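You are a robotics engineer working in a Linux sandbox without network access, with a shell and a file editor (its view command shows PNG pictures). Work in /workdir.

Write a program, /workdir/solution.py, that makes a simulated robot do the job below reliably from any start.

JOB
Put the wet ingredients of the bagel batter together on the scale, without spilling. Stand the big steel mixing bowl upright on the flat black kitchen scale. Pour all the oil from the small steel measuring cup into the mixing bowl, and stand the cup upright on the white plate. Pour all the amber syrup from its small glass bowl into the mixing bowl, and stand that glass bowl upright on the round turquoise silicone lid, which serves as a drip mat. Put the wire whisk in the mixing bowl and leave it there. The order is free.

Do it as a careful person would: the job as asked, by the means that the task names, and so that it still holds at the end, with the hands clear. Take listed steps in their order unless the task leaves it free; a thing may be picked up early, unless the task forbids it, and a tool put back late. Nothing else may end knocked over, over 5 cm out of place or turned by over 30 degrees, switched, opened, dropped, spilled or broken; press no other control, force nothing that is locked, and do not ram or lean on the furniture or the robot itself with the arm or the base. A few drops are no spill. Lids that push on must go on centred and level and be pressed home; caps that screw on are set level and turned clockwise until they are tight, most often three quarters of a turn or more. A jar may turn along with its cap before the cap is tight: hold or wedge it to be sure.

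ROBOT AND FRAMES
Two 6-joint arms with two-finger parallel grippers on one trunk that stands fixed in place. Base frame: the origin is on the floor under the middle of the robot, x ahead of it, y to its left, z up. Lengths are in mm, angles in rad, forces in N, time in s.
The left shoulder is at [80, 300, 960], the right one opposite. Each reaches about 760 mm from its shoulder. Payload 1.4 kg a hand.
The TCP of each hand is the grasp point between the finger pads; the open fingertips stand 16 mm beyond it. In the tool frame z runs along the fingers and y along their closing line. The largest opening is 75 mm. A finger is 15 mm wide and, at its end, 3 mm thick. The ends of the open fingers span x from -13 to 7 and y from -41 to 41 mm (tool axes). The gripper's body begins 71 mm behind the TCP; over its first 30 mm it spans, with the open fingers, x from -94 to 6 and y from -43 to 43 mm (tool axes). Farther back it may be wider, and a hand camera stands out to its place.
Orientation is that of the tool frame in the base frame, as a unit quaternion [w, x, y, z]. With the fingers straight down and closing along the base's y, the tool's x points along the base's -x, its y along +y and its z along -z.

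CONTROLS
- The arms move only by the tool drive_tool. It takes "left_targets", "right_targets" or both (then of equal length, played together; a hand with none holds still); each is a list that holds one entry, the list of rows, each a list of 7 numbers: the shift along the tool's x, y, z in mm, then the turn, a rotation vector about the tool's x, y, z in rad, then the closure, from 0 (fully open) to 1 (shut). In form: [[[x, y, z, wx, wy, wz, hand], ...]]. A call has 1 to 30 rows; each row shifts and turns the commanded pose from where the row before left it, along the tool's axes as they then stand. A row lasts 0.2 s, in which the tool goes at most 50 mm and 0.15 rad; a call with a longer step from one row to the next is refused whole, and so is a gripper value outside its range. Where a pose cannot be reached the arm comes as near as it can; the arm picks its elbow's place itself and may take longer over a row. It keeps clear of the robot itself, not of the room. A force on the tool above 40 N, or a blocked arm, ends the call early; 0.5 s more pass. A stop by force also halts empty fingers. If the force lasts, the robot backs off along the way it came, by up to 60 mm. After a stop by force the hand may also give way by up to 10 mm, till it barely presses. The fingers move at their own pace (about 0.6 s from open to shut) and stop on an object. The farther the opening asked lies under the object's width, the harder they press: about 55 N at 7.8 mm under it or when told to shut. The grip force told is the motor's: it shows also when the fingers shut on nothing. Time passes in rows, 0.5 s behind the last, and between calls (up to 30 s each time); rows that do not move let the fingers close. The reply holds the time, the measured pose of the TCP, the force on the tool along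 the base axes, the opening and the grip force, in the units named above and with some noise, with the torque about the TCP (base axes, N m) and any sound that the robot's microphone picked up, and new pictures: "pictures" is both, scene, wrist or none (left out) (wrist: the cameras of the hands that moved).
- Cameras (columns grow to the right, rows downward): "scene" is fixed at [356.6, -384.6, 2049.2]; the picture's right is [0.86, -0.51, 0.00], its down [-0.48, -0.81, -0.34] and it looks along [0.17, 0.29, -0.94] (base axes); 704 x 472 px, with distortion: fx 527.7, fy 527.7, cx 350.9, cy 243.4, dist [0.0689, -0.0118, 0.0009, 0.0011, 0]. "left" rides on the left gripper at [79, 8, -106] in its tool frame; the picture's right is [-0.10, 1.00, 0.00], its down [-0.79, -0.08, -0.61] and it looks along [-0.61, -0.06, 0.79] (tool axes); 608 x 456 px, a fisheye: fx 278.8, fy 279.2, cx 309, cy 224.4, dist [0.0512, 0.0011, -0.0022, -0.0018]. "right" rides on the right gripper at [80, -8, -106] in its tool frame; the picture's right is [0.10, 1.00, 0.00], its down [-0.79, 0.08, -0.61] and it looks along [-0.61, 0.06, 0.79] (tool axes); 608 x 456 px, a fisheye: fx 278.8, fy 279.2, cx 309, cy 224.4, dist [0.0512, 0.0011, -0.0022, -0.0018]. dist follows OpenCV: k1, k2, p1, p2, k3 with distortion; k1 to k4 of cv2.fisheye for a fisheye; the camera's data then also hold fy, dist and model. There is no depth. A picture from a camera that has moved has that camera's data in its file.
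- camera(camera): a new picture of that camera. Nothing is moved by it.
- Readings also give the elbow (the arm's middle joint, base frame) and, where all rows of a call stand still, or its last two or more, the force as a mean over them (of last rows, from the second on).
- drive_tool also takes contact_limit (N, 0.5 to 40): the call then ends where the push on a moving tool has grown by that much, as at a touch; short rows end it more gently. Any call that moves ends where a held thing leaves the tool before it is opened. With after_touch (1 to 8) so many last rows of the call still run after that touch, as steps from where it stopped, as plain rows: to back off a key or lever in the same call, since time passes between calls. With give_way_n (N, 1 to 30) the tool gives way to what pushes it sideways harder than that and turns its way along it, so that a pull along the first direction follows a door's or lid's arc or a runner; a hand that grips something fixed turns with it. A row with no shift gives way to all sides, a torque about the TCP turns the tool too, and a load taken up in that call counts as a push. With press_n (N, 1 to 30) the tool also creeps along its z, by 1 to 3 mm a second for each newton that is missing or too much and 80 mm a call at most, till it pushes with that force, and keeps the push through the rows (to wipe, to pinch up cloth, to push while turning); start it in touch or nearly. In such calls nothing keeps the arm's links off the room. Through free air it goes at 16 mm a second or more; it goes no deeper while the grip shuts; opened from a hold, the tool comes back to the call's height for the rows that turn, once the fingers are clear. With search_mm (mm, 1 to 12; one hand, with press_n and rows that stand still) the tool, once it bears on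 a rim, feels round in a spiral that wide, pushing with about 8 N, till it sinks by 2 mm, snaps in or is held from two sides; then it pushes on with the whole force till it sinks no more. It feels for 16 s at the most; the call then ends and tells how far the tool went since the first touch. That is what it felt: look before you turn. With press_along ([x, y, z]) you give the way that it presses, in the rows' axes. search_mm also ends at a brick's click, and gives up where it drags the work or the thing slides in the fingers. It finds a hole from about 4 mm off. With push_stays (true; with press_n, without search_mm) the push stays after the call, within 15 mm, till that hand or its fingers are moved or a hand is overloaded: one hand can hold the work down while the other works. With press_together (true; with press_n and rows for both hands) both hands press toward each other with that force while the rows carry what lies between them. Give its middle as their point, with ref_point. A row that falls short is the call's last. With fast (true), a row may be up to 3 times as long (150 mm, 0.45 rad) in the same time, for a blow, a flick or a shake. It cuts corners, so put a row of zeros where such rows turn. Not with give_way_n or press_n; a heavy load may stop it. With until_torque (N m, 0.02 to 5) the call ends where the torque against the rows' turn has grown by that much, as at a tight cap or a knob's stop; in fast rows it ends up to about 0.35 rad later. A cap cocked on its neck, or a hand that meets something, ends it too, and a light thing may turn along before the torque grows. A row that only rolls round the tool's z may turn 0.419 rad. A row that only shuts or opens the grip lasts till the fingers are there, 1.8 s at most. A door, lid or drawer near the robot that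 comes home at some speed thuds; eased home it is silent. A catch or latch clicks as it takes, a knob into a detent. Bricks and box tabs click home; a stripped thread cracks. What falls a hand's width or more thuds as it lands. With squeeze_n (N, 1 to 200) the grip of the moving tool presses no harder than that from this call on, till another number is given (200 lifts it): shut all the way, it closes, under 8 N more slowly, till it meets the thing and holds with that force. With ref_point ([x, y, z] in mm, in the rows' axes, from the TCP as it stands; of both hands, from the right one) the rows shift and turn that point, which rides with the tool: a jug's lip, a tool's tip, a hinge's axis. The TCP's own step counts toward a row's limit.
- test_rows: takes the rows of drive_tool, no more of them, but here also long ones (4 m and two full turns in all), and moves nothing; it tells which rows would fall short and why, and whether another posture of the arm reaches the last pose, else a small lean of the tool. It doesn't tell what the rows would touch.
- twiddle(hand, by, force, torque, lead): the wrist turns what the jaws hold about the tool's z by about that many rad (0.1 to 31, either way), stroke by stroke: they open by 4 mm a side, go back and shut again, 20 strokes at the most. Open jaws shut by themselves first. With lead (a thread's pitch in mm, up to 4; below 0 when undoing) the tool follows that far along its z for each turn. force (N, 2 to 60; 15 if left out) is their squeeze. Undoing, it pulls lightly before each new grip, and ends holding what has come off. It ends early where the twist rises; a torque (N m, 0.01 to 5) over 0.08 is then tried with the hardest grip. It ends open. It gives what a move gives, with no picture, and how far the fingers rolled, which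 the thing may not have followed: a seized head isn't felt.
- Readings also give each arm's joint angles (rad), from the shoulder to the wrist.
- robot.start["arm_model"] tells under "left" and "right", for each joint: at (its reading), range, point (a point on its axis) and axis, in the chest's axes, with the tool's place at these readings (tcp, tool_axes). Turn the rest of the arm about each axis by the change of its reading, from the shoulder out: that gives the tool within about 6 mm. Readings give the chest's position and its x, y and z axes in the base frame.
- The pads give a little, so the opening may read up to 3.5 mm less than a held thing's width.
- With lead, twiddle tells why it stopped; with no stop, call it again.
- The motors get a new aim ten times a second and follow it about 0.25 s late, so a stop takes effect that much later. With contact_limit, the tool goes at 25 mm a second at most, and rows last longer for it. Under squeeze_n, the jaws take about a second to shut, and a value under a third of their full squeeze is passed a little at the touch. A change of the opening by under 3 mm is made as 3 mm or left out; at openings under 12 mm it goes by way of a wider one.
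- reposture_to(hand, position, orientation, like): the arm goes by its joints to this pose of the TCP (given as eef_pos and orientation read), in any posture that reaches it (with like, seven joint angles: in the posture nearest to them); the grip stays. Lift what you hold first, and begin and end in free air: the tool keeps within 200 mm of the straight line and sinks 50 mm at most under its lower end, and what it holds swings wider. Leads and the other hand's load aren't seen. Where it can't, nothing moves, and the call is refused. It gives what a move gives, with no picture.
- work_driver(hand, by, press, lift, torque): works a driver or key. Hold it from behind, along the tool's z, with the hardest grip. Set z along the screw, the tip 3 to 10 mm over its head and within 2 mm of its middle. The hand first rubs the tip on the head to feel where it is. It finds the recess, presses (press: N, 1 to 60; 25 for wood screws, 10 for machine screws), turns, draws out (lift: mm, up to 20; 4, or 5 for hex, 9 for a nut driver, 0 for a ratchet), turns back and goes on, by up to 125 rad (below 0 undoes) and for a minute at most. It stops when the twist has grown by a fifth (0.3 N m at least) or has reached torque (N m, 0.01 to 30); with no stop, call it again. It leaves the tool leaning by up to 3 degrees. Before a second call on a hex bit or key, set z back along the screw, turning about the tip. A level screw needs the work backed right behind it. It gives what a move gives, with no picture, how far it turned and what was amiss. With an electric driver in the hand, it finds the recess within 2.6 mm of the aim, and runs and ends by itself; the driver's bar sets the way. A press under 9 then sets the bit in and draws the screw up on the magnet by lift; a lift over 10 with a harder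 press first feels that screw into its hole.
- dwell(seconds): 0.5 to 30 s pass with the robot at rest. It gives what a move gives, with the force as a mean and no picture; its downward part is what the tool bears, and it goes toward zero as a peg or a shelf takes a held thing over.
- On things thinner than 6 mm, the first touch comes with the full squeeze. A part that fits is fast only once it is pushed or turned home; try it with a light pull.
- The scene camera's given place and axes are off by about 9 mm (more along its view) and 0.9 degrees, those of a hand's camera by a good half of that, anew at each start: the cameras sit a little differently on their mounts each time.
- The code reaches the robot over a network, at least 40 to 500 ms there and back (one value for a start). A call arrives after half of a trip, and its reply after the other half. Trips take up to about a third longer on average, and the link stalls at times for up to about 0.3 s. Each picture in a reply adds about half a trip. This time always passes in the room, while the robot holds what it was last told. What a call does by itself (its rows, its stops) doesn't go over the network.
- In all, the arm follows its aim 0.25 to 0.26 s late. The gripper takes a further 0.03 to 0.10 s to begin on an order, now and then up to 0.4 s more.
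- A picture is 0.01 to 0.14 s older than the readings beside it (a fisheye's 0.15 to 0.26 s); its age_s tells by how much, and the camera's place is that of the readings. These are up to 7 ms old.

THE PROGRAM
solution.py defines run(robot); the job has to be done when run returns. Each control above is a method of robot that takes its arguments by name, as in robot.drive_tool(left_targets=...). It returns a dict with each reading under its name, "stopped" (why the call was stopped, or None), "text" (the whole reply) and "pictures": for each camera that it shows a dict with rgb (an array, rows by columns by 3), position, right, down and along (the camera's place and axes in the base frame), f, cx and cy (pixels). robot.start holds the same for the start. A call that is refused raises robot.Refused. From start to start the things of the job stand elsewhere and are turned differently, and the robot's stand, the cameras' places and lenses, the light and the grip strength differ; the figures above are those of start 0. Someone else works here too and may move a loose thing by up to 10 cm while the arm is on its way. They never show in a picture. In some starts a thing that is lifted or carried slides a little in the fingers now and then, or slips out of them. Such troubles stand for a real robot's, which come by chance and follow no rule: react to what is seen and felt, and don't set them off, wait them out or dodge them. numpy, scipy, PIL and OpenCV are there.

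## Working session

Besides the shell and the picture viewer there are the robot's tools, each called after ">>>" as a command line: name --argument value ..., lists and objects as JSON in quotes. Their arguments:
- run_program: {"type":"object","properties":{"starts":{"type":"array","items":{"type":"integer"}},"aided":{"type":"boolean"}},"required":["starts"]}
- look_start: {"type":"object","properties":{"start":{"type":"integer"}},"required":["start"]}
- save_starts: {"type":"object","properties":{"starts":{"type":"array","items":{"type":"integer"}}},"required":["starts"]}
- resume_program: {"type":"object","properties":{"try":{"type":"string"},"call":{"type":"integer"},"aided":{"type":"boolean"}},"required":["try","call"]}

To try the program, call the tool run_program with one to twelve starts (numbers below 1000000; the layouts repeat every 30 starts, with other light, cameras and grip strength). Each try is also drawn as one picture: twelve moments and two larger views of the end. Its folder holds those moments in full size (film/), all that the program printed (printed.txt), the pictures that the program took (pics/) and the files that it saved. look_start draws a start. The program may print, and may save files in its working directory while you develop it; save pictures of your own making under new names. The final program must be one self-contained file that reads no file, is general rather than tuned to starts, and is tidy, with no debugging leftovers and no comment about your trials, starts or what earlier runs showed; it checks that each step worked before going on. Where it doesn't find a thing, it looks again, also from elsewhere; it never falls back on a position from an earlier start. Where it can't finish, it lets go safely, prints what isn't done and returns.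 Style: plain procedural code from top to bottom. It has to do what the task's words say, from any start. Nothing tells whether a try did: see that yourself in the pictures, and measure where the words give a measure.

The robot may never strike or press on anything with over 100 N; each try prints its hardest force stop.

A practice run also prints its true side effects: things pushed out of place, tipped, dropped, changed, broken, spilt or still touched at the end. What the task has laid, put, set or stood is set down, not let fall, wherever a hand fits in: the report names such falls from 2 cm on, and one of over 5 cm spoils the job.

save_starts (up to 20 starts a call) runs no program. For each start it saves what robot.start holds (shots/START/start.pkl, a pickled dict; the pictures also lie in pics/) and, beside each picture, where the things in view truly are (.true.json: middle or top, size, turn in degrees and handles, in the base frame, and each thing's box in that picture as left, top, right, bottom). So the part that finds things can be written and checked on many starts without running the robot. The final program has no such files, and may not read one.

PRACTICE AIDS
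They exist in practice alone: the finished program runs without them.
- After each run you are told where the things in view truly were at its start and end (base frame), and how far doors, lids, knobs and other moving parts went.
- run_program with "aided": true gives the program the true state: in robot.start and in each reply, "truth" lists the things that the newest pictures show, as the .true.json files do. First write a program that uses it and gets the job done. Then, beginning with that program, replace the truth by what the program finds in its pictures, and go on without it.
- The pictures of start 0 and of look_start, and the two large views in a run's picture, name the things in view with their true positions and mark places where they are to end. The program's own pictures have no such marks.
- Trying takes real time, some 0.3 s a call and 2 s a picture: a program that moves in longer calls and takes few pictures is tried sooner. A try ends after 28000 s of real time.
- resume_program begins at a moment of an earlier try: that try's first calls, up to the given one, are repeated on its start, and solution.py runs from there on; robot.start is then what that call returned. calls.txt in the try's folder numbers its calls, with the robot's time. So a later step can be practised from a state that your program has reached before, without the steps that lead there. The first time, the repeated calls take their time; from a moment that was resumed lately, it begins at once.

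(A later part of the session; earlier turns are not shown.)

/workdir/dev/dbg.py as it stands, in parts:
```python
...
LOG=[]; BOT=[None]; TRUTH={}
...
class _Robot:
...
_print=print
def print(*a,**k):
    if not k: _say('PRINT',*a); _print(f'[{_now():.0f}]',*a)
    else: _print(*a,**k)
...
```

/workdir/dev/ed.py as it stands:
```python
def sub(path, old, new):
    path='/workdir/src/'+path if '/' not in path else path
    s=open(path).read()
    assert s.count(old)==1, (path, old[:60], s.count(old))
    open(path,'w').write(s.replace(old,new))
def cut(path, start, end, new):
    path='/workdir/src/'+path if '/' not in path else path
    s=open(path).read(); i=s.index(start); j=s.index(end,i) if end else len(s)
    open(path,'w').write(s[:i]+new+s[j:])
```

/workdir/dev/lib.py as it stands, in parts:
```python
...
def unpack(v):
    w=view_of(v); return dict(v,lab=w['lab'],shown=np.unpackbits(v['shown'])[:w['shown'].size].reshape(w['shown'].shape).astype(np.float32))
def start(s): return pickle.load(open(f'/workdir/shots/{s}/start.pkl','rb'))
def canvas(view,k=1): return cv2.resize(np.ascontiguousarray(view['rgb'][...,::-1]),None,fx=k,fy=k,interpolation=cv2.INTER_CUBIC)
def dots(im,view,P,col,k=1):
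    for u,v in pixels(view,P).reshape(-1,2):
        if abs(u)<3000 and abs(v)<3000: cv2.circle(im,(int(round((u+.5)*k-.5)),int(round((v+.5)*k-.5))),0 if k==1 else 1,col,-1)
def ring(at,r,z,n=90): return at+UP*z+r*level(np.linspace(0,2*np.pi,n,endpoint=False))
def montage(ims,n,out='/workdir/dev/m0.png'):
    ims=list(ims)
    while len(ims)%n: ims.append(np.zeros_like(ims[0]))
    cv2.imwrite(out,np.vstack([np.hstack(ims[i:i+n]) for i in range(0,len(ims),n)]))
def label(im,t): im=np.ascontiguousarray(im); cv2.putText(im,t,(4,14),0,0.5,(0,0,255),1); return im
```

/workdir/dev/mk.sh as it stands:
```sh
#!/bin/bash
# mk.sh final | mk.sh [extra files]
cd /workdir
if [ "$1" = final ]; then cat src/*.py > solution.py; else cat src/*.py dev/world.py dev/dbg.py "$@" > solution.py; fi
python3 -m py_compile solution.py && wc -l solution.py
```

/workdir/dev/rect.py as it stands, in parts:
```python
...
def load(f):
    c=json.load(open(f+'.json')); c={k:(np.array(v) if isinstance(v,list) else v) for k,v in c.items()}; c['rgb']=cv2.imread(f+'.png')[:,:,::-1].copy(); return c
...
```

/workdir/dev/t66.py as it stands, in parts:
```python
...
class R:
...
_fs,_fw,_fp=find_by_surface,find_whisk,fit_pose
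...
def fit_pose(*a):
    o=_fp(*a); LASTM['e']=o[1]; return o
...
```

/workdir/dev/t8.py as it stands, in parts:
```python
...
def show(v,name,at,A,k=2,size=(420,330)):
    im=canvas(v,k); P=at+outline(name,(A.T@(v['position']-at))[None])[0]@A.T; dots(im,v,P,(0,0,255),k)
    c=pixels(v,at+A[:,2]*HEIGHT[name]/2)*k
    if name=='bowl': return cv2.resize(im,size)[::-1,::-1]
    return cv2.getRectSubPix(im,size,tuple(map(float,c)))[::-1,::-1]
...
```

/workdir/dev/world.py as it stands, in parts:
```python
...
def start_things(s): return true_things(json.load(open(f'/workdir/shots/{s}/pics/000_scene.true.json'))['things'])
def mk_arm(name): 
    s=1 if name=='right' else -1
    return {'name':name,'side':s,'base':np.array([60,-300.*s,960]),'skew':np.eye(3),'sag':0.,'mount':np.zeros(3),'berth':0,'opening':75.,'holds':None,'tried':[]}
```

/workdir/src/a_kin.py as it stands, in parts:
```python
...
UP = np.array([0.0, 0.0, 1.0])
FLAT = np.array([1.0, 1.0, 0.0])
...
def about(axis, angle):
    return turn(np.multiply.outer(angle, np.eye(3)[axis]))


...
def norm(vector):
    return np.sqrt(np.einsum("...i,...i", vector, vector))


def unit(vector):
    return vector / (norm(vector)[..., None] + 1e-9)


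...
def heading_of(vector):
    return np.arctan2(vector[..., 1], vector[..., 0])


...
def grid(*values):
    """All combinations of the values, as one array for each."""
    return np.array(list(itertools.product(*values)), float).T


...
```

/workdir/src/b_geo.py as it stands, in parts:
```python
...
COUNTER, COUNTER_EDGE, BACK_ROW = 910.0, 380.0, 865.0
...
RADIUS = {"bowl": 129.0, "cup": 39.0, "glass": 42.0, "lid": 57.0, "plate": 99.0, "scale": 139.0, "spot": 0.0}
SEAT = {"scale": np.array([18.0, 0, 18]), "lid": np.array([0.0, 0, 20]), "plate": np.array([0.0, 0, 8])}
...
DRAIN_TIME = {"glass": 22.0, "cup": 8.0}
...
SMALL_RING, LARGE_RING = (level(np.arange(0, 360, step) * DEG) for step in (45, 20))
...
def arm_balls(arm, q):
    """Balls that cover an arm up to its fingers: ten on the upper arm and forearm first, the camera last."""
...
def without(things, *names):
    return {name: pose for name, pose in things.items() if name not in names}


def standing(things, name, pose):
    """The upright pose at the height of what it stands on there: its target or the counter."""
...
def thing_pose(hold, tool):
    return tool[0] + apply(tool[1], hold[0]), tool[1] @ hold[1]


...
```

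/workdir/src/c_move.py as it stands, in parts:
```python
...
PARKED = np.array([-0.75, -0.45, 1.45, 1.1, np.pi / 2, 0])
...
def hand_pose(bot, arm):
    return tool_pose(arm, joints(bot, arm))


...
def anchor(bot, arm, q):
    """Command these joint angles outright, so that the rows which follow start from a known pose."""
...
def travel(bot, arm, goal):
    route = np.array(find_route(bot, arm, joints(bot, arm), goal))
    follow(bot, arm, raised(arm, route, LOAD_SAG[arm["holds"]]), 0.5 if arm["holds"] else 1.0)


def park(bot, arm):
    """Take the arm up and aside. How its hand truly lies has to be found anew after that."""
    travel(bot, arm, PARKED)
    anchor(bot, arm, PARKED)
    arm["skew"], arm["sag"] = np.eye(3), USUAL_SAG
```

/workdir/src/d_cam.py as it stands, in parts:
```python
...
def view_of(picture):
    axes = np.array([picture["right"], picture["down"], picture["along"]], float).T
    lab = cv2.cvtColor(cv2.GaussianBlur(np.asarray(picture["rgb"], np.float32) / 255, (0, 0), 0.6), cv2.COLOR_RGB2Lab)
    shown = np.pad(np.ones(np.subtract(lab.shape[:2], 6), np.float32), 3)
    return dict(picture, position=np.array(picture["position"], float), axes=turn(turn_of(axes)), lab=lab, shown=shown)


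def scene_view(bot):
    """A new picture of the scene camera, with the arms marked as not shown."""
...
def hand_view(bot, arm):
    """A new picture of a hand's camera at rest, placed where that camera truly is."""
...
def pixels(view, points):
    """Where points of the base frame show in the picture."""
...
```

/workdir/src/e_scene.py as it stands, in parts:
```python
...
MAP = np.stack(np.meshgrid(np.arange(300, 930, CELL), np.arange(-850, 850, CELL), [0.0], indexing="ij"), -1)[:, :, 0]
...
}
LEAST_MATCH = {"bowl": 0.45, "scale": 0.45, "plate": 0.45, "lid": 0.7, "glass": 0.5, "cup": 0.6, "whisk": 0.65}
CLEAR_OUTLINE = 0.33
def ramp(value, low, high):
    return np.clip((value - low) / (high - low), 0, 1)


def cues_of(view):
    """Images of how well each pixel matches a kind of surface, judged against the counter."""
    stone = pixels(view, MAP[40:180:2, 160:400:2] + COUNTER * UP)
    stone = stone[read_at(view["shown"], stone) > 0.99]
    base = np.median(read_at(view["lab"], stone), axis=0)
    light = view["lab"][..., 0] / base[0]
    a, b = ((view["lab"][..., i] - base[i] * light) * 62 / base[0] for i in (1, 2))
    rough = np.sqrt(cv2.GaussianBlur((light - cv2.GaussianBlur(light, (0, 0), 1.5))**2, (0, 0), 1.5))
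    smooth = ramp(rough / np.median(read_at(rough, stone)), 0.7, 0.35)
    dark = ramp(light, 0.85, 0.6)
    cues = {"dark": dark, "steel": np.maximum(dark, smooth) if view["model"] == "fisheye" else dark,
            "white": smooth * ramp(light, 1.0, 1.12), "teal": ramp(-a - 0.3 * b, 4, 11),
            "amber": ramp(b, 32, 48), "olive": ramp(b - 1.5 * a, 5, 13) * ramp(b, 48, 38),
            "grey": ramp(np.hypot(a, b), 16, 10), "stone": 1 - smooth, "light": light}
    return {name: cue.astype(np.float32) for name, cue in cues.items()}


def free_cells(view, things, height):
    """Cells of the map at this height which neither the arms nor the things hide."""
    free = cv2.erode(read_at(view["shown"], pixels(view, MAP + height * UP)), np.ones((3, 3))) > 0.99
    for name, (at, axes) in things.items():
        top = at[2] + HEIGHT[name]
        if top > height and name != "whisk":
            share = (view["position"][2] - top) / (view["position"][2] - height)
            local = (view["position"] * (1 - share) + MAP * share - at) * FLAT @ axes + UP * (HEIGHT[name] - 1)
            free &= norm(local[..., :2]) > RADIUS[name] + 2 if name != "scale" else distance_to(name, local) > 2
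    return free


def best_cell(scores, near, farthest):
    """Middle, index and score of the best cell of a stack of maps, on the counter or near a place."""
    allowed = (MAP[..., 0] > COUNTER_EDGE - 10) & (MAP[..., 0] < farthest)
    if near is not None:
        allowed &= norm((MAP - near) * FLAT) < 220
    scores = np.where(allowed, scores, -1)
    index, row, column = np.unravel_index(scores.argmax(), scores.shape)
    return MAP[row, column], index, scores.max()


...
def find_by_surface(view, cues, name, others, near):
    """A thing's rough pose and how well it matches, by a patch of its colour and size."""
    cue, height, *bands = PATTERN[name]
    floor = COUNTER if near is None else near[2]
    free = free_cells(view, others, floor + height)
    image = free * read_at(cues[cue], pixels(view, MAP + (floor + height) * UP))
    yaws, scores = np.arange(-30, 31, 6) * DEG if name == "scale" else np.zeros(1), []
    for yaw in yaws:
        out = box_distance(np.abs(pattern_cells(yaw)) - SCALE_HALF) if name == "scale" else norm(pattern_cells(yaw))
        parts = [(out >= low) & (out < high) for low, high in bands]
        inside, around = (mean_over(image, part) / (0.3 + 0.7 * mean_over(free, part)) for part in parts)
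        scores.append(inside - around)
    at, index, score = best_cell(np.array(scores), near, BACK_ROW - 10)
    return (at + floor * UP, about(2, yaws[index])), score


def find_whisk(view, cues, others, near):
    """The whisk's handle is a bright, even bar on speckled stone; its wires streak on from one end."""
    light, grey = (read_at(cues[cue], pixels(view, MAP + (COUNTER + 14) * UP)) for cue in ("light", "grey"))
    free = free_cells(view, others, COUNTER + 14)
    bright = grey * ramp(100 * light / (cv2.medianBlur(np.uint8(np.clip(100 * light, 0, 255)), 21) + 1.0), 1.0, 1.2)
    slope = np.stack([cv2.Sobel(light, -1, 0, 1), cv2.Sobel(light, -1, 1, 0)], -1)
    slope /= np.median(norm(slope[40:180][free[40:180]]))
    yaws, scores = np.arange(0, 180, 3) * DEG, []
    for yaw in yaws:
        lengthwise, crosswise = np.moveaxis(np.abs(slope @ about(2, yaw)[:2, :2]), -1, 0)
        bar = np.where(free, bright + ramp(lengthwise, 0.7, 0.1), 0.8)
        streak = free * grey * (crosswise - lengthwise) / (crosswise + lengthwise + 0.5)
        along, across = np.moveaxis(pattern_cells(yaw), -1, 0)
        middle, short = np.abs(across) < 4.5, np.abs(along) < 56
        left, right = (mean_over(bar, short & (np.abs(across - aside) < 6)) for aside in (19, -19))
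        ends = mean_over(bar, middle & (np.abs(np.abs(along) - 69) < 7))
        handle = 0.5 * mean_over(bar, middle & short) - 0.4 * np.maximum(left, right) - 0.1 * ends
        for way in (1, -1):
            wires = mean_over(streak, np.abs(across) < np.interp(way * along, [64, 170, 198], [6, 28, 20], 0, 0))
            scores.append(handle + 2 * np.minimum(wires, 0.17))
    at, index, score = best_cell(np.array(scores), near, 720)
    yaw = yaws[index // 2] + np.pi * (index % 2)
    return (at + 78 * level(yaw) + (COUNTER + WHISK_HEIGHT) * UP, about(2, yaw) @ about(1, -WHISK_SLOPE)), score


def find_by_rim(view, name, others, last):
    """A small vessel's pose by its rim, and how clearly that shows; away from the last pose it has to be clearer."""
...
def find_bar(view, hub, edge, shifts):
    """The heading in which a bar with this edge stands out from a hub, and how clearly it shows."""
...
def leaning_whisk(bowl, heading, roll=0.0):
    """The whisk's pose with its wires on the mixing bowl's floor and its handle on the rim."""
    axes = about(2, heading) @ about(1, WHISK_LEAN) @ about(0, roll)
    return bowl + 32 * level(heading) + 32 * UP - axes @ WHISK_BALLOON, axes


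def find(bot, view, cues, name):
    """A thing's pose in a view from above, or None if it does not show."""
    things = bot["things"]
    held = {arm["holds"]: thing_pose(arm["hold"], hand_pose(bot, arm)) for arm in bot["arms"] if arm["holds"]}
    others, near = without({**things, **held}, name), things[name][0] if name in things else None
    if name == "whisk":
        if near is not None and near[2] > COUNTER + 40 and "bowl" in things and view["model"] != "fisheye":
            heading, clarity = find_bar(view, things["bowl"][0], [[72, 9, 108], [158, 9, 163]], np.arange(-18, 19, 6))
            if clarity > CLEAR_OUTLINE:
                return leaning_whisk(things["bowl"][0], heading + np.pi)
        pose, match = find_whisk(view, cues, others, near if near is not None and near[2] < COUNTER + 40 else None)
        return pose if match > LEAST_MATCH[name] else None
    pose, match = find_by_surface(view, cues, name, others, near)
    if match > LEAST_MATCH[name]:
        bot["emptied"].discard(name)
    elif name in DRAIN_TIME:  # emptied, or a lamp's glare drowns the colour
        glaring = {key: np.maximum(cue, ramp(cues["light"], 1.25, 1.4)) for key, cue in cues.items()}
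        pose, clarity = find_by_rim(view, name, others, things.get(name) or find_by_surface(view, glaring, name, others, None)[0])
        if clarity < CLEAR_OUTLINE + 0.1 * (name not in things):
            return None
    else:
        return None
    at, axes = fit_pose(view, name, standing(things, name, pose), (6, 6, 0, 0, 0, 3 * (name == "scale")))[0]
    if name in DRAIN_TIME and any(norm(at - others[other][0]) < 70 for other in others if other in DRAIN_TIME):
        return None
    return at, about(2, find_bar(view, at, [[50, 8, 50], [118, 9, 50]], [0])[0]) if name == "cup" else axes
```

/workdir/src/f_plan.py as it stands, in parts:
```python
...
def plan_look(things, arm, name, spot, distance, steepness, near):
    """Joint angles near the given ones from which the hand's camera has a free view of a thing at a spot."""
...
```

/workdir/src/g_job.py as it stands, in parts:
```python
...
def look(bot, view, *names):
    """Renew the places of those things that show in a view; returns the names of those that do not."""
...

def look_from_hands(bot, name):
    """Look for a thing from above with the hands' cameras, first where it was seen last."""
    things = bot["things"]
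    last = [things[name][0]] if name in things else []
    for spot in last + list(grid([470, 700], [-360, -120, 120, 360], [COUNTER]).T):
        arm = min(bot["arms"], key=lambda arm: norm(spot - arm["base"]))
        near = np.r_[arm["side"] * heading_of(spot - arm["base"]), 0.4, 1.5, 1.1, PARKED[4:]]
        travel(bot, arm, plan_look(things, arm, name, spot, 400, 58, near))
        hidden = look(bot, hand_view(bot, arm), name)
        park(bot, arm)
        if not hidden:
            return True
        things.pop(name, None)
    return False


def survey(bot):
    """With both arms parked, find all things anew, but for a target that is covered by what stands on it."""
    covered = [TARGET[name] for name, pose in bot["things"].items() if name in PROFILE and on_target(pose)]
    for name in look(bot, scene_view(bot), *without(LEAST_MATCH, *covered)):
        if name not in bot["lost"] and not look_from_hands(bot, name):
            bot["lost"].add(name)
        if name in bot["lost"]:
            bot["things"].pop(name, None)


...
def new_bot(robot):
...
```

View /workdir/dev/m0.png

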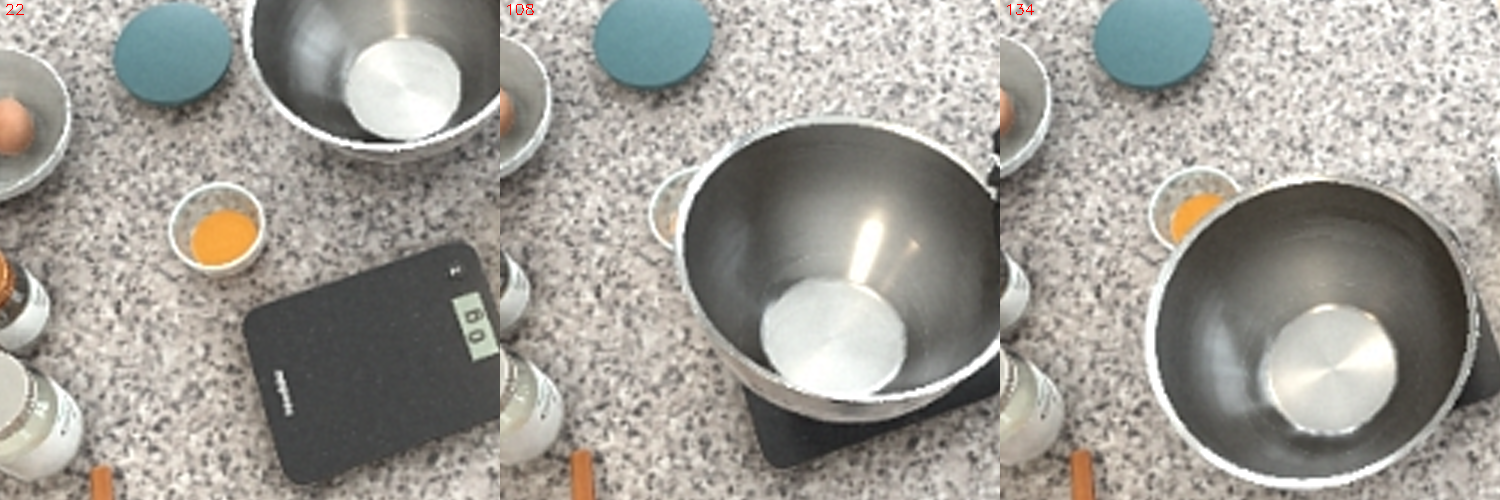

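```bash
cd /workdir; cat > dev/t70.py <<'E'
__name__='x'; exec(open('/workdir/dev/t66.py').read())
S=sorted(int(d) for d in os.listdir('/workdir/shots')); V={s:view_of(start(s)['pictures']['scene']) for s in S}
P=np.array([V[s]['position'] for s in S]); print(P.min(0),P.max(0)); 
for s in S:
    T=start_things(s); v=V[s]; eye=v['position']; bowl=T['scale'][0]+SEAT['scale']; out=[]
    arms=[mk_arm(n) for n in('left','right')]
    for n,r,h in (('glass',30,18),('cup',33,18),('lid',55,20),('plate',95,18),('whisk',0,0)):
        pts=T[n][0]+(np.array([[x,0,0] for x in range(-130,130,10)])@T[n][1].T if n=='whisk' else UP*h+np.vstack([LARGE_RING*r,LARGE_RING*r*.6]))
        sh=(bowl[2]+125-pts[:,2:])/(eye[2]-pts[:,2:]); hb=(norm((pts+sh*(eye-pts)-bowl)*FLAT)<129).mean()
        ha=np.zeros(len(pts),bool)
        for a in arms:
            m,rad=arm_balls(a,PARKED); d=unit(pts-eye); ha|=(norm(np.cross(m[None]-eye,d[:,None]))<rad+14).any(1)
        px=pixels(v,pts); ho=((px<3)|(px>[701,469])).any(1).mean()
        if hb>0.1 or ha.mean()>.1 or ho>.05: out.append(f"{n} bowl {hb:.2f} arm {ha.mean():.2f} out {ho:.2f}")
    print(s,eye.round(),out)
E
python3 dev/t70.py
```

```text
[ 252.9 -487.8 2022.4] [ 897.5  485.9 2179.7]
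0 [ 357. -385. 2049.] []
1 [ 518.  182. 2113.] ['glass bowl 0.14 arm 0.00 out 0.00']
2 [ 681. -126. 2171.] []
4 [ 765.  -80. 2085.] []
5 [ 834.  125. 2109.] []
6 [ 701.  131. 2128.] []
7 [ 685.   29. 2139.] []
8 [ 750.  267. 2071.] []
9 [ 713.  404. 2030.] []
10 [ 718.  -57. 2175.] []
11 [ 826.   54. 2076.] []
12 [ 780.  193. 2038.] ['glass bowl 0.11 arm 0.00 out 0.00']
13 [ 253.  229. 2022.] ['glass bowl 0.69 arm 0.00 out 0.00']
14 [ 575.   83. 2120.] []
15 [ 840.  222. 2067.] []
16 [ 560.  151. 2134.] []
17 [ 429.  337. 2069.] ['glass bowl 0.44 arm 0.00 out 0.00']
18 [ 707. -194. 2087.] []
19 [ 446. -379. 2129.] []
20 [ 439.  486. 2043.] ['glass bowl 0.72 arm 0.00 out 0.00']
21 [ 871.   45. 2044.] []
22 [ 552.  332. 2087.] ['glass bowl 0.28 arm 0.00 out 0.00']
23 [ 536.  285. 2056.] []
24 [ 649. -381. 2057.] []
25 [ 586.  107. 2105.] ['glass bowl 0.11 arm 0.00 out 0.00']
26 [ 689. -323. 2127.] []
27 [ 898.   34. 2055.] []
28 [ 656.  308. 2128.] []
29 [ 732.  268. 2085.] []
30 [ 501.  367. 2050.] ['glass bowl 0.11 arm 0.00 out 0.00']
31 [ 765. -437. 2107.] []
32 [ 744. -388. 2122.] []
34 [ 749.  146. 2099.] []
35 [ 613.   70. 2155.] []
36 [ 745.  427. 2062.] ['glass bowl 0.39 arm 0.00 out 0.00']
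37 [ 386.  267. 2097.] []
38 [ 495. -374. 2066.] []
39 [ 623.  144. 2104.] []
62 [ 573. -268. 2171.] []
100 [ 681.   78. 2162.] []
101 [ 722. -264. 2075.] []
102 [ 555.  153. 2081.] ['glass bowl 0.31 arm 0.00 out 0.00']
103 [ 554.  131. 2082.] ['glass bowl 0.22 arm 0.00 out 0.00']
104 [ 675.  247. 2078.] []
105 [ 652.  232. 2108.] []
106 [ 381.  401. 2074.] ['glass bowl 0.44 arm 0.00 out 0.00']
107 [ 562.  -90. 2129.] []
108 [ 709.   66. 2080.] []
109 [ 618. -343. 2138.] []
110 [ 664.  -42. 2084.] []
111 [ 426.  344. 2055.] ['glass bowl 0.53 arm 0.00 out 0.00']
112 [ 625.  110. 2117.] []
113 [ 440. -132. 2076.] []
114 [ 821.  174. 2067.] []
115 [ 588. -329. 2063.] []
116 [ 362. -488. 2086.] []
117 [ 502.  137. 2113.] ['glass bowl 0.31 arm 0.00 out 0.00']
118 [ 491.  372. 2116.] ['glass bowl 0.42 arm 0.00 out 0.00']
119 [ 839.   12. 2091.] []
120 [ 822.  206. 2057.] []
121 [ 486.  224. 2097.] ['glass bowl 0.22 arm 0.00 out 0.00']
122 [ 459.  -44. 2180.] []
124 [ 802.  235. 2075.] []
125 [ 657.  378. 2085.] []
126 [ 511.  407. 2092.] ['glass bowl 0.56 arm 0.00 out 0.00']
127 [ 872.  169. 2078.] []
128 [ 590.   29. 2133.] []
129 [ 502.  334. 2067.] []
130 [ 714.  -26. 2171.] []
131 [ 624.  120. 2106.] []
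132 [ 605. -420. 2023.] []
133 [ 720. -263. 2026.] []
134 [ 383.  123. 2106.] []
135 [ 446.   70. 2135.] []
136 [ 683.  103. 2124.] []
137 [ 540. -328. 2081.] []
138 [ 461.  152. 2104.] ['glass bowl 0.14 arm 0.00 out 0.00']
139 [ 534. -323. 2144.] []
```

```bash
cd /workdir; grep -a "find fish" runs/0[23]*/dbg.txt | grep -v "start62.*cup" | cut -c6-175; grep -ac "LOOK_FROM" runs/03[1-9]*/dbg.txt | grep -v ":0"
```

```text
029_start20/dbg.txt:[233.1]   find fish glass match 0.64 edge 0.59 at [708. -12. 910.] err [-5.  5.  0.] moved [-6. 12.  0.]
031_start4/dbg.txt:[492.4]   find fish whisk match 0.46 edge 0.42 at [ 647.  -57. 1009.] err [ 31. 228.  80.] moved [  39. -146.  -26.]
031_start4/dbg.txt:[599.0]   find fish whisk match 0.45 NONE
031_start4/dbg.txt:[611.6]   find fish whisk match 0.45 edge 0.41 at [ 572.    7. 1027.] err [-55. 348.  98.] moved [-63.  52.  18.]
035_start45/dbg.txt:[131.2]   find fish whisk match 1.05 edge 0.54 at [440.  35. 929.] err [ -0. -15.   0.] moved [ -1. -23.   0.]
039_start62/dbg.txt:[164.7]   find fish glass match 0.22 NONE
039_start62/dbg.txt:[175.8]   find fish glass match 0.00 NONE
039_start62/dbg.txt:[184.7]   find fish glass match 0.00 NONE
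039_start62/dbg.txt:[194.2]   find fish glass match 0.00 NONE
039_start62/dbg.txt:[203.0]   find fish glass match 0.00 NONE
039_start62/dbg.txt:[214.4]   find fish glass match 0.24 NONE
039_start62/dbg.txt:[229.2]   find fish glass match 0.00 NONE
039_start62/dbg.txt:[242.8]   find fish glass match 0.00 NONE
039_start62/dbg.txt:[256.2]   find fish glass match 0.00 NONE
runs/031_start4/dbg.txt:2
runs/035_start45/dbg.txt:1
runs/039_start62/dbg.txt:3
```

```bash
cd /workdir; python3 - <<'E'
exec(open('/workdir/dev/ed.py').read())
cut('g_job.py','def look_from_hands','def survey','''def look_from_hands(bot, name):
    """Look for a thing with the hands' cameras, first where it was seen last. If it is still there, that truer place stands."""
    things, last = bot["things"], bot["things"].get(name)
    for spot in ([last[0]] if last else []) + list(grid([470, 700], [-360, -120, 120, 360], [COUNTER]).T):
        arm = min(bot["arms"], key=lambda arm: norm(spot - arm["base"]))
        near = np.r_[arm["side"] * heading_of(spot - arm["base"]), 0.4, 1.5, 1.1, PARKED[4:]]
        travel(bot, arm, plan_look(things, arm, name, spot, 400, 58, near))
        hidden = look(bot, hand_view(bot, arm), name)
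        park(bot, arm)
        if not hidden:
            if last and norm(things[name][0] - last[0]) < 35:
                things[name] = last
            return True
        things.pop(name, None)
    return False


''')
sub('e_scene.py','"amber": ramp(b, 32, 48)','"amber": ramp(b, 28, 42)')
E
cat > dev/t71.py <<'E'
__name__='x'; exec(open('/workdir/dev/t66.py').read())
# best false colour match when the thing itself is masked out
res={n:[] for n in('glass','cup','lid','plate')}
for s in sorted(int(d) for d in os.listdir('/workdir/shots')):
    bot=new_bot(R(start(s))); v=scene_view(bot); T=start_things(s); cues=cues_of(v)
    th={n:_fs(v,cues,n,{},T[n][0])[0] for n in ('bowl','scale','plate','lid','glass','cup')}
    for n in res:
        w=dict(v,shown=v['shown'].copy()); c=pixels(v,th[n][0]+UP*25).astype(int); cv2.circle(w['shown'],(int(c[0]),int(c[1])),int(RADIUS[n]*.55+8),0,-1)
        p,m=_fs(w,cues,n,without(th,n),None); res[n].append((round(m,2),s,p[0][:2].tolist(),round(_fs(v,cues,n,without(th,n),None)[1],2)))
for n in res: print(n,sorted(res[n])[-6:],'true min',sorted(r[3] for r in res[n])[:4])
E
python3 dev/t71.py
cat > dev/e10.py <<'E'

def run(robot):
    robot=_Robot(robot); bot=new_bot(robot)
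    for arm in bot['arms']: anchor(bot,arm,PARKED)
    survey(bot)
    for name in ('glass','cup','lid','plate','whisk','bowl'):
        _print(name,look_from_hands(bot,name))
    for name in ('cup','glass'):
        bot['things'].pop(name)
        _print(name,look_from_hands(bot,name))
    _print(open('dbg.txt').read())
    pickle.dump(LOG,open('log.pkl','wb'))
E
dev/mk.sh dev/e10.py
```

```text
glass [(np.float32(0.09), 106, [852.0, 125.0], np.float32(0.91)), (np.float32(0.09), 119, [849.0, 98.0], np.float32(1.0)), (np.float32(0.1), 9, [852.0, 107.0], np.float32(0.97)), (np.float32(0.1), 129, [846.0, 74.0], np.float32(0.97)), (np.float32(0.11), 133, [852.0, 74.0], np.float32(1.0)), (np.float32(0.16), 136, [849.0, 146.0], np.float32(1.0))] true min [np.float32(0.88), np.float32(0.89), np.float32(0.91), np.float32(0.92)]
cup [(np.float32(0.6), 126, [549.0, 86.0], np.float32(1.0)), (np.float32(0.61), 20, [531.0, 155.0], np.float32(1.0)), (np.float32(0.63), 13, [546.0, 71.0], np.float32(1.0)), (np.float32(0.63), 114, [555.0, -136.0], np.float32(1.0)), (np.float32(0.74), 100, [471.0, -238.0], np.float32(1.0)), (np.float32(0.74), 127, [606.0, -130.0], np.float32(1.0))] true min [np.float32(0.49), np.float32(0.56), np.float32(0.82), np.float32(0.87)]
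lid [(np.float32(0.09), 31, [489.0, -157.0], np.float32(1.0)), (np.float32(0.09), 62, [672.0, 83.0], np.float32(1.0)), (np.float32(0.09), 122, [483.0, -169.0], np.float32(1.0)), (np.float32(0.09), 136, [498.0, 86.0], np.float32(1.0)), (np.float32(0.1), 21, [534.0, 2.0], np.float32(1.0)), (np.float32(0.12), 36, [519.0, 86.0], np.float32(1.0))] true min [np.float32(0.99), np.float32(0.99), np.float32(0.99), np.float32(0.99)]
plate [(np.float32(0.62), 111, [729.0, -694.0], np.float32(0.88)), (np.float32(0.62), 126, [777.0, -649.0], np.float32(0.94)), (np.float32(0.62), 134, [708.0, 626.0], np.float32(0.71)), (np.float32(0.64), 121, [753.0, -850.0], np.float32(0.94)), (np.float32(0.67), 32, [681.0, 848.0], np.float32(0.87)), (np.float32(0.69), 132, [657.0, 848.0], np.float32(0.88))] true min [np.float32(0.71), np.float32(0.77), np.float32(0.8), np.float32(0.8)]
1520 solution.py
```

>>> resume_program --try "039_start66" --call 48 --aided true

```text
start 66: the program ran to its end; ended at 299 s after 49 calls; force stops 0; side effects: none; picture: runs/042_start66/film.png
truly, at the start (base frame, mm): steel mixing bowl middle [510.0, -170.0, 972.0], turned -90.0 degrees; kitchen scale pan top [628.0, 90.0, 928.0], turned -90.0 degrees; measuring cup middle [732.0, 310.0, 936.0], turned 0.0 degrees; side plate middle [500.0, 426.0, 920.0], turned -32.0 degrees; glass syrup bowl middle [712.0, -66.0, 935.0], turned 107.0 degrees; silicone cup lid middle [709.0, -277.0, 920.0], turned 90.0 degrees; whisk middle [440.0, 100.0, 937.0], turned 90.0 degrees; kitchen scale tare button middle [524.0, 35.0, 929.0], slid to -0.0 (shut 0.0, open 2.0); baking unit top drawer middle [609.0, 400.0, 723.0], slid to 0.0 (shut 0.0, open 380.0); kitchen scale middle [610.0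, 90.0, 919.0], turned -90.0 degrees; bowl cupboard drawer middle [609.0, -225.0, 734.0], slid to 0.0 (shut 0.0, open 380.0)
truly, at the end (base frame, mm): steel mixing bowl middle [642.0, 106.0, 990.0], turned -31.0 degrees; kitchen scale pan top [628.0, 90.0, 928.0], turned -90.0 degrees; measuring cup middle [732.0, 310.0, 936.0], turned 0.0 degrees; side plate middle [500.0, 426.0, 920.0], turned -32.0 degrees; glass syrup bowl middle [712.0, -66.0, 935.0], turned 107.0 degrees; silicone cup lid middle [709.0, -277.0, 920.0], turned 90.0 degrees; whisk middle [440.0, 100.0, 937.0], turned 90.0 degrees
truly, parts that move: kitchen scale tare button slides from 0 (shut) to 2 (open) mm: -0 at the start, -0 to -0 on the way, -0 at the end; baking unit top drawer slides from 0 (shut) to 380 (open) mm: 0 at the start, 0 to 0 on the way, 0 at the end; bowl cupboard drawer slides from 0 (shut) to 380 (open) mm: 0 at the start, 0 to 0 on the way, 0 at the end
glass True
cup True
lid True
plate True
whisk True
bowl True
cup True
glass True
[136.4]   find radi bowl match 0.77 edge 0.65 at [634. 117. 910.] err [ -8.  11. -18.] moved 
[136.4]   find radi scale match 0.19 NONE
[136.4]   find radi plate match 0.98 edge 0.76 at [487. 441. 910.] err [-13.  15.   0.] moved 
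[136.4]   find radi lid match 1.00 edge 0.61 at [ 696. -258.  910.] err [-13.  19.   0.] moved 
[136.4]     rim 0.38
[136.4]   find radi glass match 0.46 NONE
[136.4]   find radi cup match 1.00 edge 0.51 at [678. 328. 910.] err [-11.  18.   0.] moved 
[136.4]   find radi whisk match 0.93 edge 0.51 at [426. 104. 929.] err [-14.   4.   0.] moved 
[136.4] LOOK_FROM_HANDS scale call 3
[145.9]   find fish scale match 0.71 edge 0.32 at [588.  57. 910.] err [-22. -33.   0.] moved 
[145.9] PARK right call 5
[151.2] LOOK_FROM_HANDS glass call 7
[155.2]     rim 0.42
[155.2]   find fish glass match 0.84 NONE
[155.2] PARK right call 9
[164.5]     rim 0.5
[164.5]   find fish glass match 0.74 edge 0.48 at [ 812. -263.  910.] err [ 100. -197.    0.] moved 
[164.5] PARK right call 13
[173.1] LOOK_FROM_HANDS glass call 15
[180.6]     rim 0.35
[180.6]   find fish glass match 0.02 edge 0.36 at [ 825. -246.  910.] err [ 113. -180.    0.] moved [13. 17.  0.]
[180.6] PARK right call 17
[191.8] LOOK_FROM_HANDS cup call 19
[199.3]   find fish cup match 0.99 edge 0.34 at [709. 313. 910.] err [20.  3.  0.] moved [ 31. -15.   0.]
[199.3] PARK left call 21
[209.7] LOOK_FROM_HANDS lid call 23
[217.2]   find fish lid match 1.00 edge 0.46 at [ 700. -289.  910.] err [ -9. -12.   0.] moved [  3. -30.   0.]
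[217.2] PARK right call 25
[226.4] LOOK_FROM_HANDS plate call 27
[233.6]   find fish plate match 0.97 edge 0.45 at [515. 432. 910.] err [15.  6.  0.] moved [28. -9.  0.]
[233.6] PARK left call 29
[242.5] LOOK_FROM_HANDS whisk call 31
[247.4]   find fish whisk match 0.84 edge 0.45 at [456.  59. 929.] err [ 16. -41.   0.] moved [ 30. -45.   0.]
[247.4] PARK left call 33
[256.0] LOOK_FROM_HANDS bowl call 35
[264.6]   find fish bowl match 0.54 edge 0.15 at [693.  46. 928.] err [ 51. -60.   0.] moved [ 59. -71.  18.]
[264.6] PARK left call 38
[276.8] LOOK_FROM_HANDS cup call 41
[280.8]   find fish cup match 0.74 edge 0.50 at [682. -86. 910.] err [  -6. -396.    0.] moved 
[280.8] PARK right call 43
[288.1] LOOK_FROM_HANDS glass call 45
[292.1]     rim 0.44
[292.1]   find fish glass match 0.84 edge 0.52 at [ 818. -276.  910.] err [ 106. -210.    0.] moved 
[292.1] PARK right call 47
```

```bash
cd /workdir; cat > dev/t72.py <<'E'
__name__='x'; exec(open('/workdir/dev/t66.py').read())
BAR=[[50, 8, 50], [118, 9, 50]]
tr,fa,gl=[],[],[]; ims=[]
for s in sorted(int(d) for d in os.listdir('/workdir/shots')):
    bot=new_bot(R(start(s))); v=scene_view(bot); T=start_things(s); cues=cues_of(v)
    th={n:_fs(v,cues,n,{},T[n][0])[0] for n in ('bowl','scale','plate','lid','glass','cup')}
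    def ev(v,p):
        (at,_),c=_fp(v,'cup',p,(6,6,0,0,0,0)); return round(float(c),2),round(float(find_bar(v,at,BAR,[0])[1]),2)
    tr.append(ev(v,th['cup'])+(s,)); gl.append(ev(v,th['glass'])+(s,))
    w=dict(v,shown=v['shown'].copy()); c=pixels(v,th['cup'][0]+UP*25).astype(int); cv2.circle(w['shown'],(int(c[0]),int(c[1])),30,0,-1)
    p,m=_fs(w,cues,'cup',without(th,'cup'),None); fa.append(ev(w,p)+(s,round(float(m),2)))
    if m>0.595:
        k=4; im=canvas(v,k); dots(im,v,ring(p[0],24,18),(0,0,255),k); c=(pixels(v,p[0]+UP*18)*k).astype(int); x=int(np.clip(c[0]-200,0,im.shape[1]-400)); y=int(np.clip(c[1]-150,0,im.shape[0]-300)); ims.append(label(im[y:y+300,x:x+400],f"{s} {m:.2f}"))
print('true',sorted(tr)[:5],sorted(tr,key=lambda x:x[1])[:8])
print('false',sorted(fa)[-8:],sorted(fa,key=lambda x:x[1])[-8:])
print('glass',sorted(gl)[-4:],sorted(gl,key=lambda x:x[1])[-6:])
montage(ims,3)
for f in sorted(glob.glob('/workdir/runs/03[459]*/log.pkl')):
    e=[e for e in pickle.load(open(f,'rb')) if e['kind']=='scene'][-1]; v=unpack(e['view'])
    if 'cup' in e['things']: print(f[-20:-8],ev(v,e['things']['cup']),end=' ')
E
python3 dev/t72.py
```

```text
true [(0.4, 0.64, 132), (0.42, 0.45, 0), (0.42, 0.64, 133), (0.43, 0.46, 121), (0.43, 0.54, 13)] [(0.47, 0.44, 106), (0.42, 0.45, 0), (0.44, 0.45, 20), (0.43, 0.46, 121), (0.48, 0.47, 111), (0.46, 0.5, 30), (0.46, 0.51, 37), (0.48, 0.51, 126)]
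false [(0.33, 0.41, 100, 0.74), (0.33, 0.72, 0, 0.55), (0.34, 0.39, 114, 0.63), (0.34, 0.41, 29, 0.53), (0.35, 0.39, 127, 0.74), (0.38, 0.33, 9, 0.5), (0.42, 0.37, 120, 0.57), (0.43, 0.33, 36, 0.6)] [(0.31, 0.38, 26, 0.52), (0.34, 0.39, 114, 0.63), (0.35, 0.39, 127, 0.74), (0.29, 0.4, 116, 0.52), (0.34, 0.41, 29, 0.53), (0.33, 0.41, 100, 0.74), (0.22, 0.52, 37, 0.57), (0.33, 0.72, 0, 0.55)]
glass [(0.71, 0.31, 110), (0.71, 0.34, 26), (0.71, 0.34, 32), (0.71, 0.34, 62)] [(0.67, 0.41, 108), (0.69, 0.41, 115), (0.67, 0.42, 23), (0.69, 0.43, 8), (0.66, 0.43, 37), (0.67, 0.46, 135)]
s/034_start1 (0.41, 0.59) /034_start24 (0.48, 0.35) s/034_start4 (0.41, 0.45) s/034_start9 (0.48, 0.62) /035_start40 (0.43, 0.64) /035_start42 (0.48, 0.63) /035_start44 (0.46, 0.35) /035_start45 (0.42, 0.46) /035_start46 (0.39, 0.49) /035_start47 (0.43, 0.48) /035_start48 (0.42, 0.31) /035_start56 (0.42, 0.48) /039_start45 (0.47, 0.47) /039_start46 (0.39, 0.62) /039_start60 (0.39, 0.64) /039_start65 (0.42, 0.59) /039_start66 (0.48, 0.5) /039_start67 (0.42, 0.67) /039_start68 (0.42, 0.66) 
```

View /workdir/dev/m0.png

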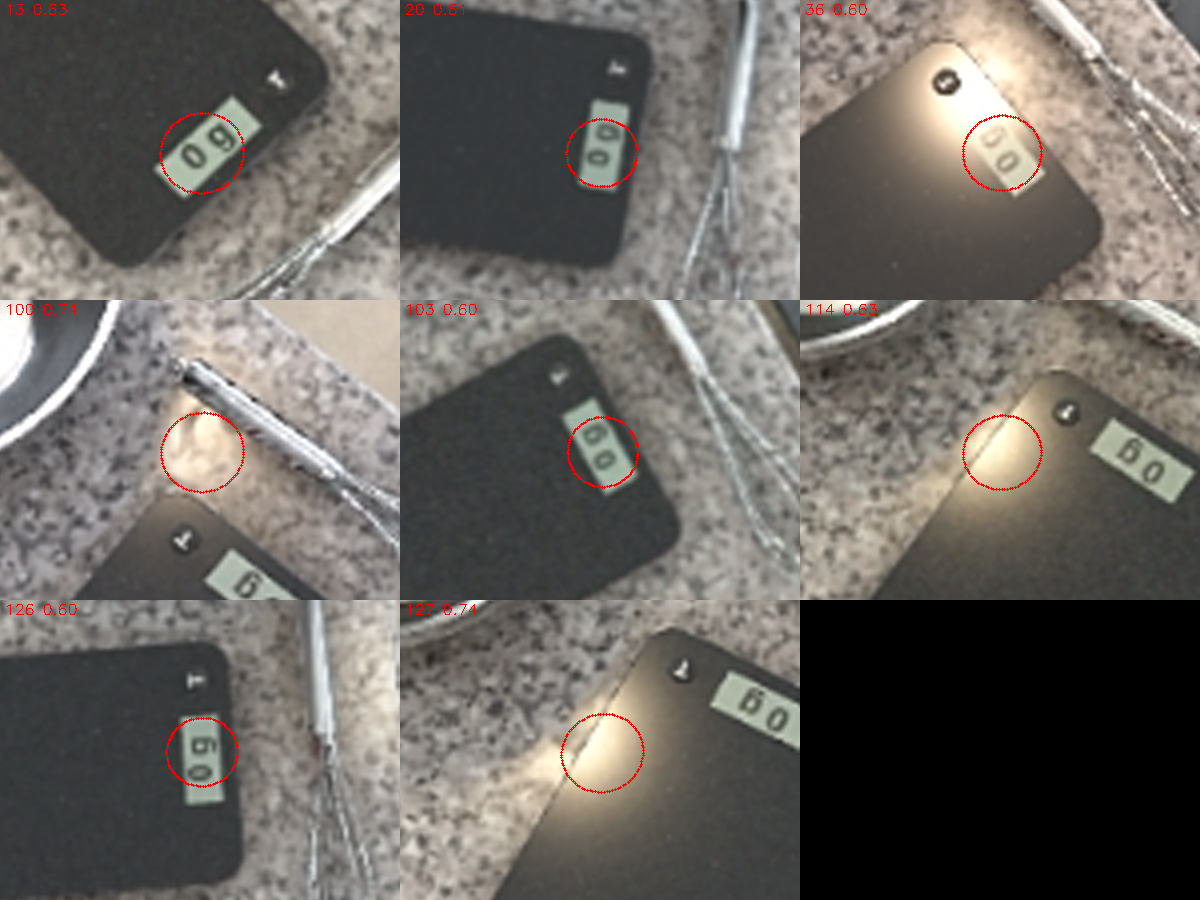

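```bash
cd /workdir; python3 - <<'E'
exec(open('/workdir/dev/ed.py').read())
sub('e_scene.py','"cup": 0.6, "whisk"','"cup": 0.78, "whisk"')
sub('e_scene.py','if top > height and name != "whisk":','if top >= height and name != "whisk":')
cut('e_scene.py','def find(bot',None,'''def find_small_vessel(bot, view, cues, name, others):
    """The cup's or the glass's rough pose, or None: by its liquid or, where that is gone or drowned by glare, by its rim."""
    last = bot["things"].get(name)
    pose, match = find_by_surface(view, cues, name, others, last and last[0])
    if match > LEAST_MATCH[name]:
        bot["emptied"].discard(name)
        return pose
    if not last and view["model"] == "fisheye":
        return None
    glaring = {key: np.maximum(cue, ramp(cues["light"], 1.25, 1.4)) for key, cue in cues.items()}
    pose, clarity = find_by_rim(view, name, others, last or find_by_surface(view, glaring, name, others, None)[0])
    return pose if clarity > CLEAR_OUTLINE + (0 if last else 0.15) else None


def find(bot, view, cues, name):
    """A thing's pose in a view from above, or None if it does not show."""
    things = bot["things"]
    held = {arm["holds"]: thing_pose(arm["hold"], hand_pose(bot, arm)) for arm in bot["arms"] if arm["holds"]}
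    others, near = without({**things, **held}, name), things[name][0] if name in things else None
    if name == "whisk":
        if near is not None and near[2] > COUNTER + 40 and "bowl" in things and view["model"] != "fisheye":
            heading, clarity = find_bar(view, things["bowl"][0], [[72, 9, 108], [158, 9, 163]], np.arange(-18, 19, 6))
            if clarity > CLEAR_OUTLINE:
                return leaning_whisk(things["bowl"][0], heading + np.pi)
        pose, match = find_whisk(view, cues, others, near if near is not None and near[2] < COUNTER + 40 else None)
        return pose if match > LEAST_MATCH[name] else None
    if name in DRAIN_TIME:
        pose = find_small_vessel(bot, view, cues, name, others)
        if pose is None or any(norm(pose[0] - others[other][0]) < 70 for other in others if other in DRAIN_TIME):
            return None
    else:
        pose, match = find_by_surface(view, cues, name, others, near)
        if match < LEAST_MATCH[name]:
            return None
    at, axes = fit_pose(view, name, standing(things, name, pose), (6, 6, 0, 0, 0, 3 * (name == "scale")))[0]
    return at, about(2, find_bar(view, at, [[50, 8, 50], [118, 9, 50]], [0])[0]) if name == "cup" else axes
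''')
E
cat > dev/e10.py <<'E'

def run(robot):
    robot=_Robot(robot); bot=new_bot(robot)
    for arm in bot['arms']: anchor(bot,arm,PARKED)
    bot['things']={'bowl':(np.array([634.,117,928]),np.eye(3)),'scale':(np.array([598.,106,910]),np.eye(3)),'glass':(np.array([700.,-52,910]),np.eye(3))}
    survey(bot)
    _print(look_from_hands(bot,'glass'))
    for name in ('cup','glass','whisk'):
        bot['things'].pop(name)
        _print(name,look_from_hands(bot,name))
    _print(open('dbg.txt').read())
    pickle.dump(LOG,open('log.pkl','wb'))
E
dev/mk.sh dev/e10.py; python3 dev/t66.py 62 107 136 110 113 128 21
```

```text
1530 solution.py
   rim cup 0.6 [675.  65. 910.] [672.  62. 910.]
62 bo 0.82/0.65/1 sc 0.71/0.66/3 pl 0.86/0.79/9 li 1.00/0.61/1 gl 0.99/0.70/1 cu 0.98/0.58/3 wh 0.88/0.00/3 h 0
   rim cup 0.57 [687. 245. 910.] [681. 245. 910.]
107 bo 0.88/0.67/6 sc 0.87/0.63/0 pl 0.88/0.73/3 li 1.00/0.57/5 gl 1.00/0.60/3 cu 0.97/0.54/4 wh 0.85/0.00/14 h 0
136 bo 0.85/0.65/2 sc 0.79/0.61/1 pl 0.94/0.74/6 li 1.00/0.53/1 gl 1.00/0.71/0 cu 0.99/0.49/2 wh 0.87/0.00/3 h 2
110 bo 0.86/0.72/4 sc 0.88/0.62/2 pl 0.88/0.74/9 li 1.00/0.57/4 gl 1.00/0.73/2 cu 0.87/0.45/8 wh 0.86/0.00/10 h 0
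113 bo 0.89/0.66/1 sc 0.86/0.63/1 pl 0.87/0.79/2 li 1.00/0.58/4 gl 0.99/0.74/3 cu 0.89/0.47/3 wh 0.95/0.00/9 h 0
128 bo 0.89/0.70/2 sc 0.84/0.65/0 pl 0.91/0.81/3 li 1.00/0.57/1 gl 1.00/0.75/0 cu 0.82/0.50/4 wh 0.97/0.00/7 h 2
21 bo 0.67/0.61/1 sc 0.79/0.49/2 pl 0.96/0.73/9 li 1.00/0.60/7 gl 1.00/0.68/3 cu 1.00/0.47/6 wh 1.00/0.00/6 h 2
```

>>> resume_program --try "039_start66" --call 48 --aided true

```text
start 66: the program ran to its end; ended at 305 s after 57 calls; force stops 0; side effects: none; picture: runs/043_start66/film.png
truly, at the start (base frame, mm): steel mixing bowl middle [510.0, -170.0, 972.0], turned -90.0 degrees; kitchen scale pan top [628.0, 90.0, 928.0], turned -90.0 degrees; measuring cup middle [732.0, 310.0, 936.0], turned 0.0 degrees; side plate middle [500.0, 426.0, 920.0], turned -32.0 degrees; glass syrup bowl middle [712.0, -66.0, 935.0], turned 107.0 degrees; silicone cup lid middle [709.0, -277.0, 920.0], turned 90.0 degrees; whisk middle [440.0, 100.0, 937.0], turned 90.0 degrees; kitchen scale tare button middle [524.0, 35.0, 929.0], slid to -0.0 (shut 0.0, open 2.0); baking unit top drawer middle [609.0, 400.0, 723.0], slid to 0.0 (shut 0.0, open 380.0); kitchen scale middle [610.0, 90.0, 919.0], turned -90.0 degrees; bowl cupboard drawer middle [609.0, -225.0, 734.0], slid to 0.0 (shut 0.0, open 380.0)
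truly, at the end (base frame, mm): steel mixing bowl middle [642.0, 106.0, 990.0], turned -31.0 degrees; kitchen scale pan top [628.0, 90.0, 928.0], turned -90.0 degrees; measuring cup middle [732.0, 310.0, 936.0], turned 0.0 degrees; side plate middle [500.0, 426.0, 920.0], turned -32.0 degrees; glass syrup bowl middle [712.0, -66.0, 935.0], turned 107.0 degrees; silicone cup lid middle [709.0, -277.0, 920.0], turned 90.0 degrees; whisk middle [440.0, 100.0, 937.0], turned 90.0 degrees
truly, parts that move: kitchen scale tare button slides from 0 (shut) to 2 (open) mm: -0 at the start, -0 to -0 on the way, -0 at the end; baking unit top drawer slides from 0 (shut) to 380 (open) mm: 0 at the start, 0 to 0 on the way, 0 at the end; bowl cupboard drawer slides from 0 (shut) to 380 (open) mm: 0 at the start, 0 to 0 on the way, 0 at the end
True
cup True
glass True
whisk True
[136.4]   find radi bowl match 0.82 edge 0.68 at [631. 119. 928.] err [-11.  13.   0.] moved [-3.  2.  0.]
[136.4]   find radi plate match 0.98 edge 0.76 at [487. 441. 910.] err [-13.  15.   0.] moved 
[136.4]   find radi lid match 1.00 edge 0.61 at [ 696. -259.  910.] err [-13.  18.   0.] moved 
[136.4]   find radi glass match 0.54 edge 0.44 at [700. -52. 910.] err [-12.  14.   0.] moved [ 0. -0.  0.]
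[136.4]   find radi cup match 1.00 edge 0.51 at [680. 323. 910.] err [-9. 13.  0.] moved 
[136.4]   find radi whisk match 0.92 edge 0.51 at [426. 104. 929.] err [-14.   4.   0.] moved 
[136.4] LOOK_FROM_HANDS glass call 3
[149.4]   find fish glass match 0.80 edge 0.64 at [711. -79. 910.] err [ -1. -13.   0.] moved [ 10. -27.   0.]
[149.4] PARK right call 6
[161.1] LOOK_FROM_HANDS cup call 9
[165.2]   find fish cup match 0.52 NONE
[165.2] PARK right call 11
[174.1]   find fish cup match 0.63 NONE
[174.1] PARK right call 15
[184.8]   find fish cup match 0.77 NONE
[184.8] PARK left call 19
[198.1]   find fish cup match 0.97 edge 0.38 at [715. 312. 910.] err [27.  2.  0.] moved 
[198.1] PARK left call 23
[208.2] LOOK_FROM_HANDS glass call 25
[212.2]   find fish glass match 0.25 NONE
[212.2] PARK right call 27
[221.2]   find fish glass match 0.15 NONE
[221.2] PARK right call 31
[231.9]   find fish glass match 0.00 NONE
[231.9] PARK left call 35
[245.3]   find fish glass match 0.00 NONE
[245.3] PARK left call 39
[260.0]   find fish glass match 0.49 NONE
[260.0] PARK right call 43
[273.3]   find fish glass match 0.70 edge 0.57 at [707. -73. 910.] err [-5. -7.  0.] moved 
[273.3] PARK right call 47
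[281.7] LOOK_FROM_HANDS whisk call 49
[285.7]   find fish whisk match 0.57 NONE
[285.7] PARK right call 51
[297.5]   find fish whisk match 0.85 edge 0.57 at [595. 822. 929.] err [155. 722.   0.] moved 
[297.5] PARK right call 55
```

```bash
cd /workdir; python3 - <<'E'
exec(open('/workdir/dev/ed.py').read())
cut('e_scene.py','def best_cell','    if near is not None:\n        allowed','''def best_cell(view, scores, near, farthest):
    """Middle, index and score of the best cell of a stack of maps: on the counter, well in view, and near a place if one is given."""
    allowed = (MAP[..., 0] > COUNTER_EDGE - 10) & (MAP[..., 0] < farthest)
    if view["model"] == "fisheye":
        allowed &= norm(MAP + COUNTER * UP - view["position"]) < 560
''')
sub('e_scene.py','best_cell(np.array(scores), near, BACK_ROW - 10)','best_cell(view, np.array(scores), near, BACK_ROW - 10)')
sub('e_scene.py','best_cell(np.array(scores), near, 720)','best_cell(view, np.array(scores), near, 720)')
E
dev/mk.sh
```

```text
1520 solution.py
```

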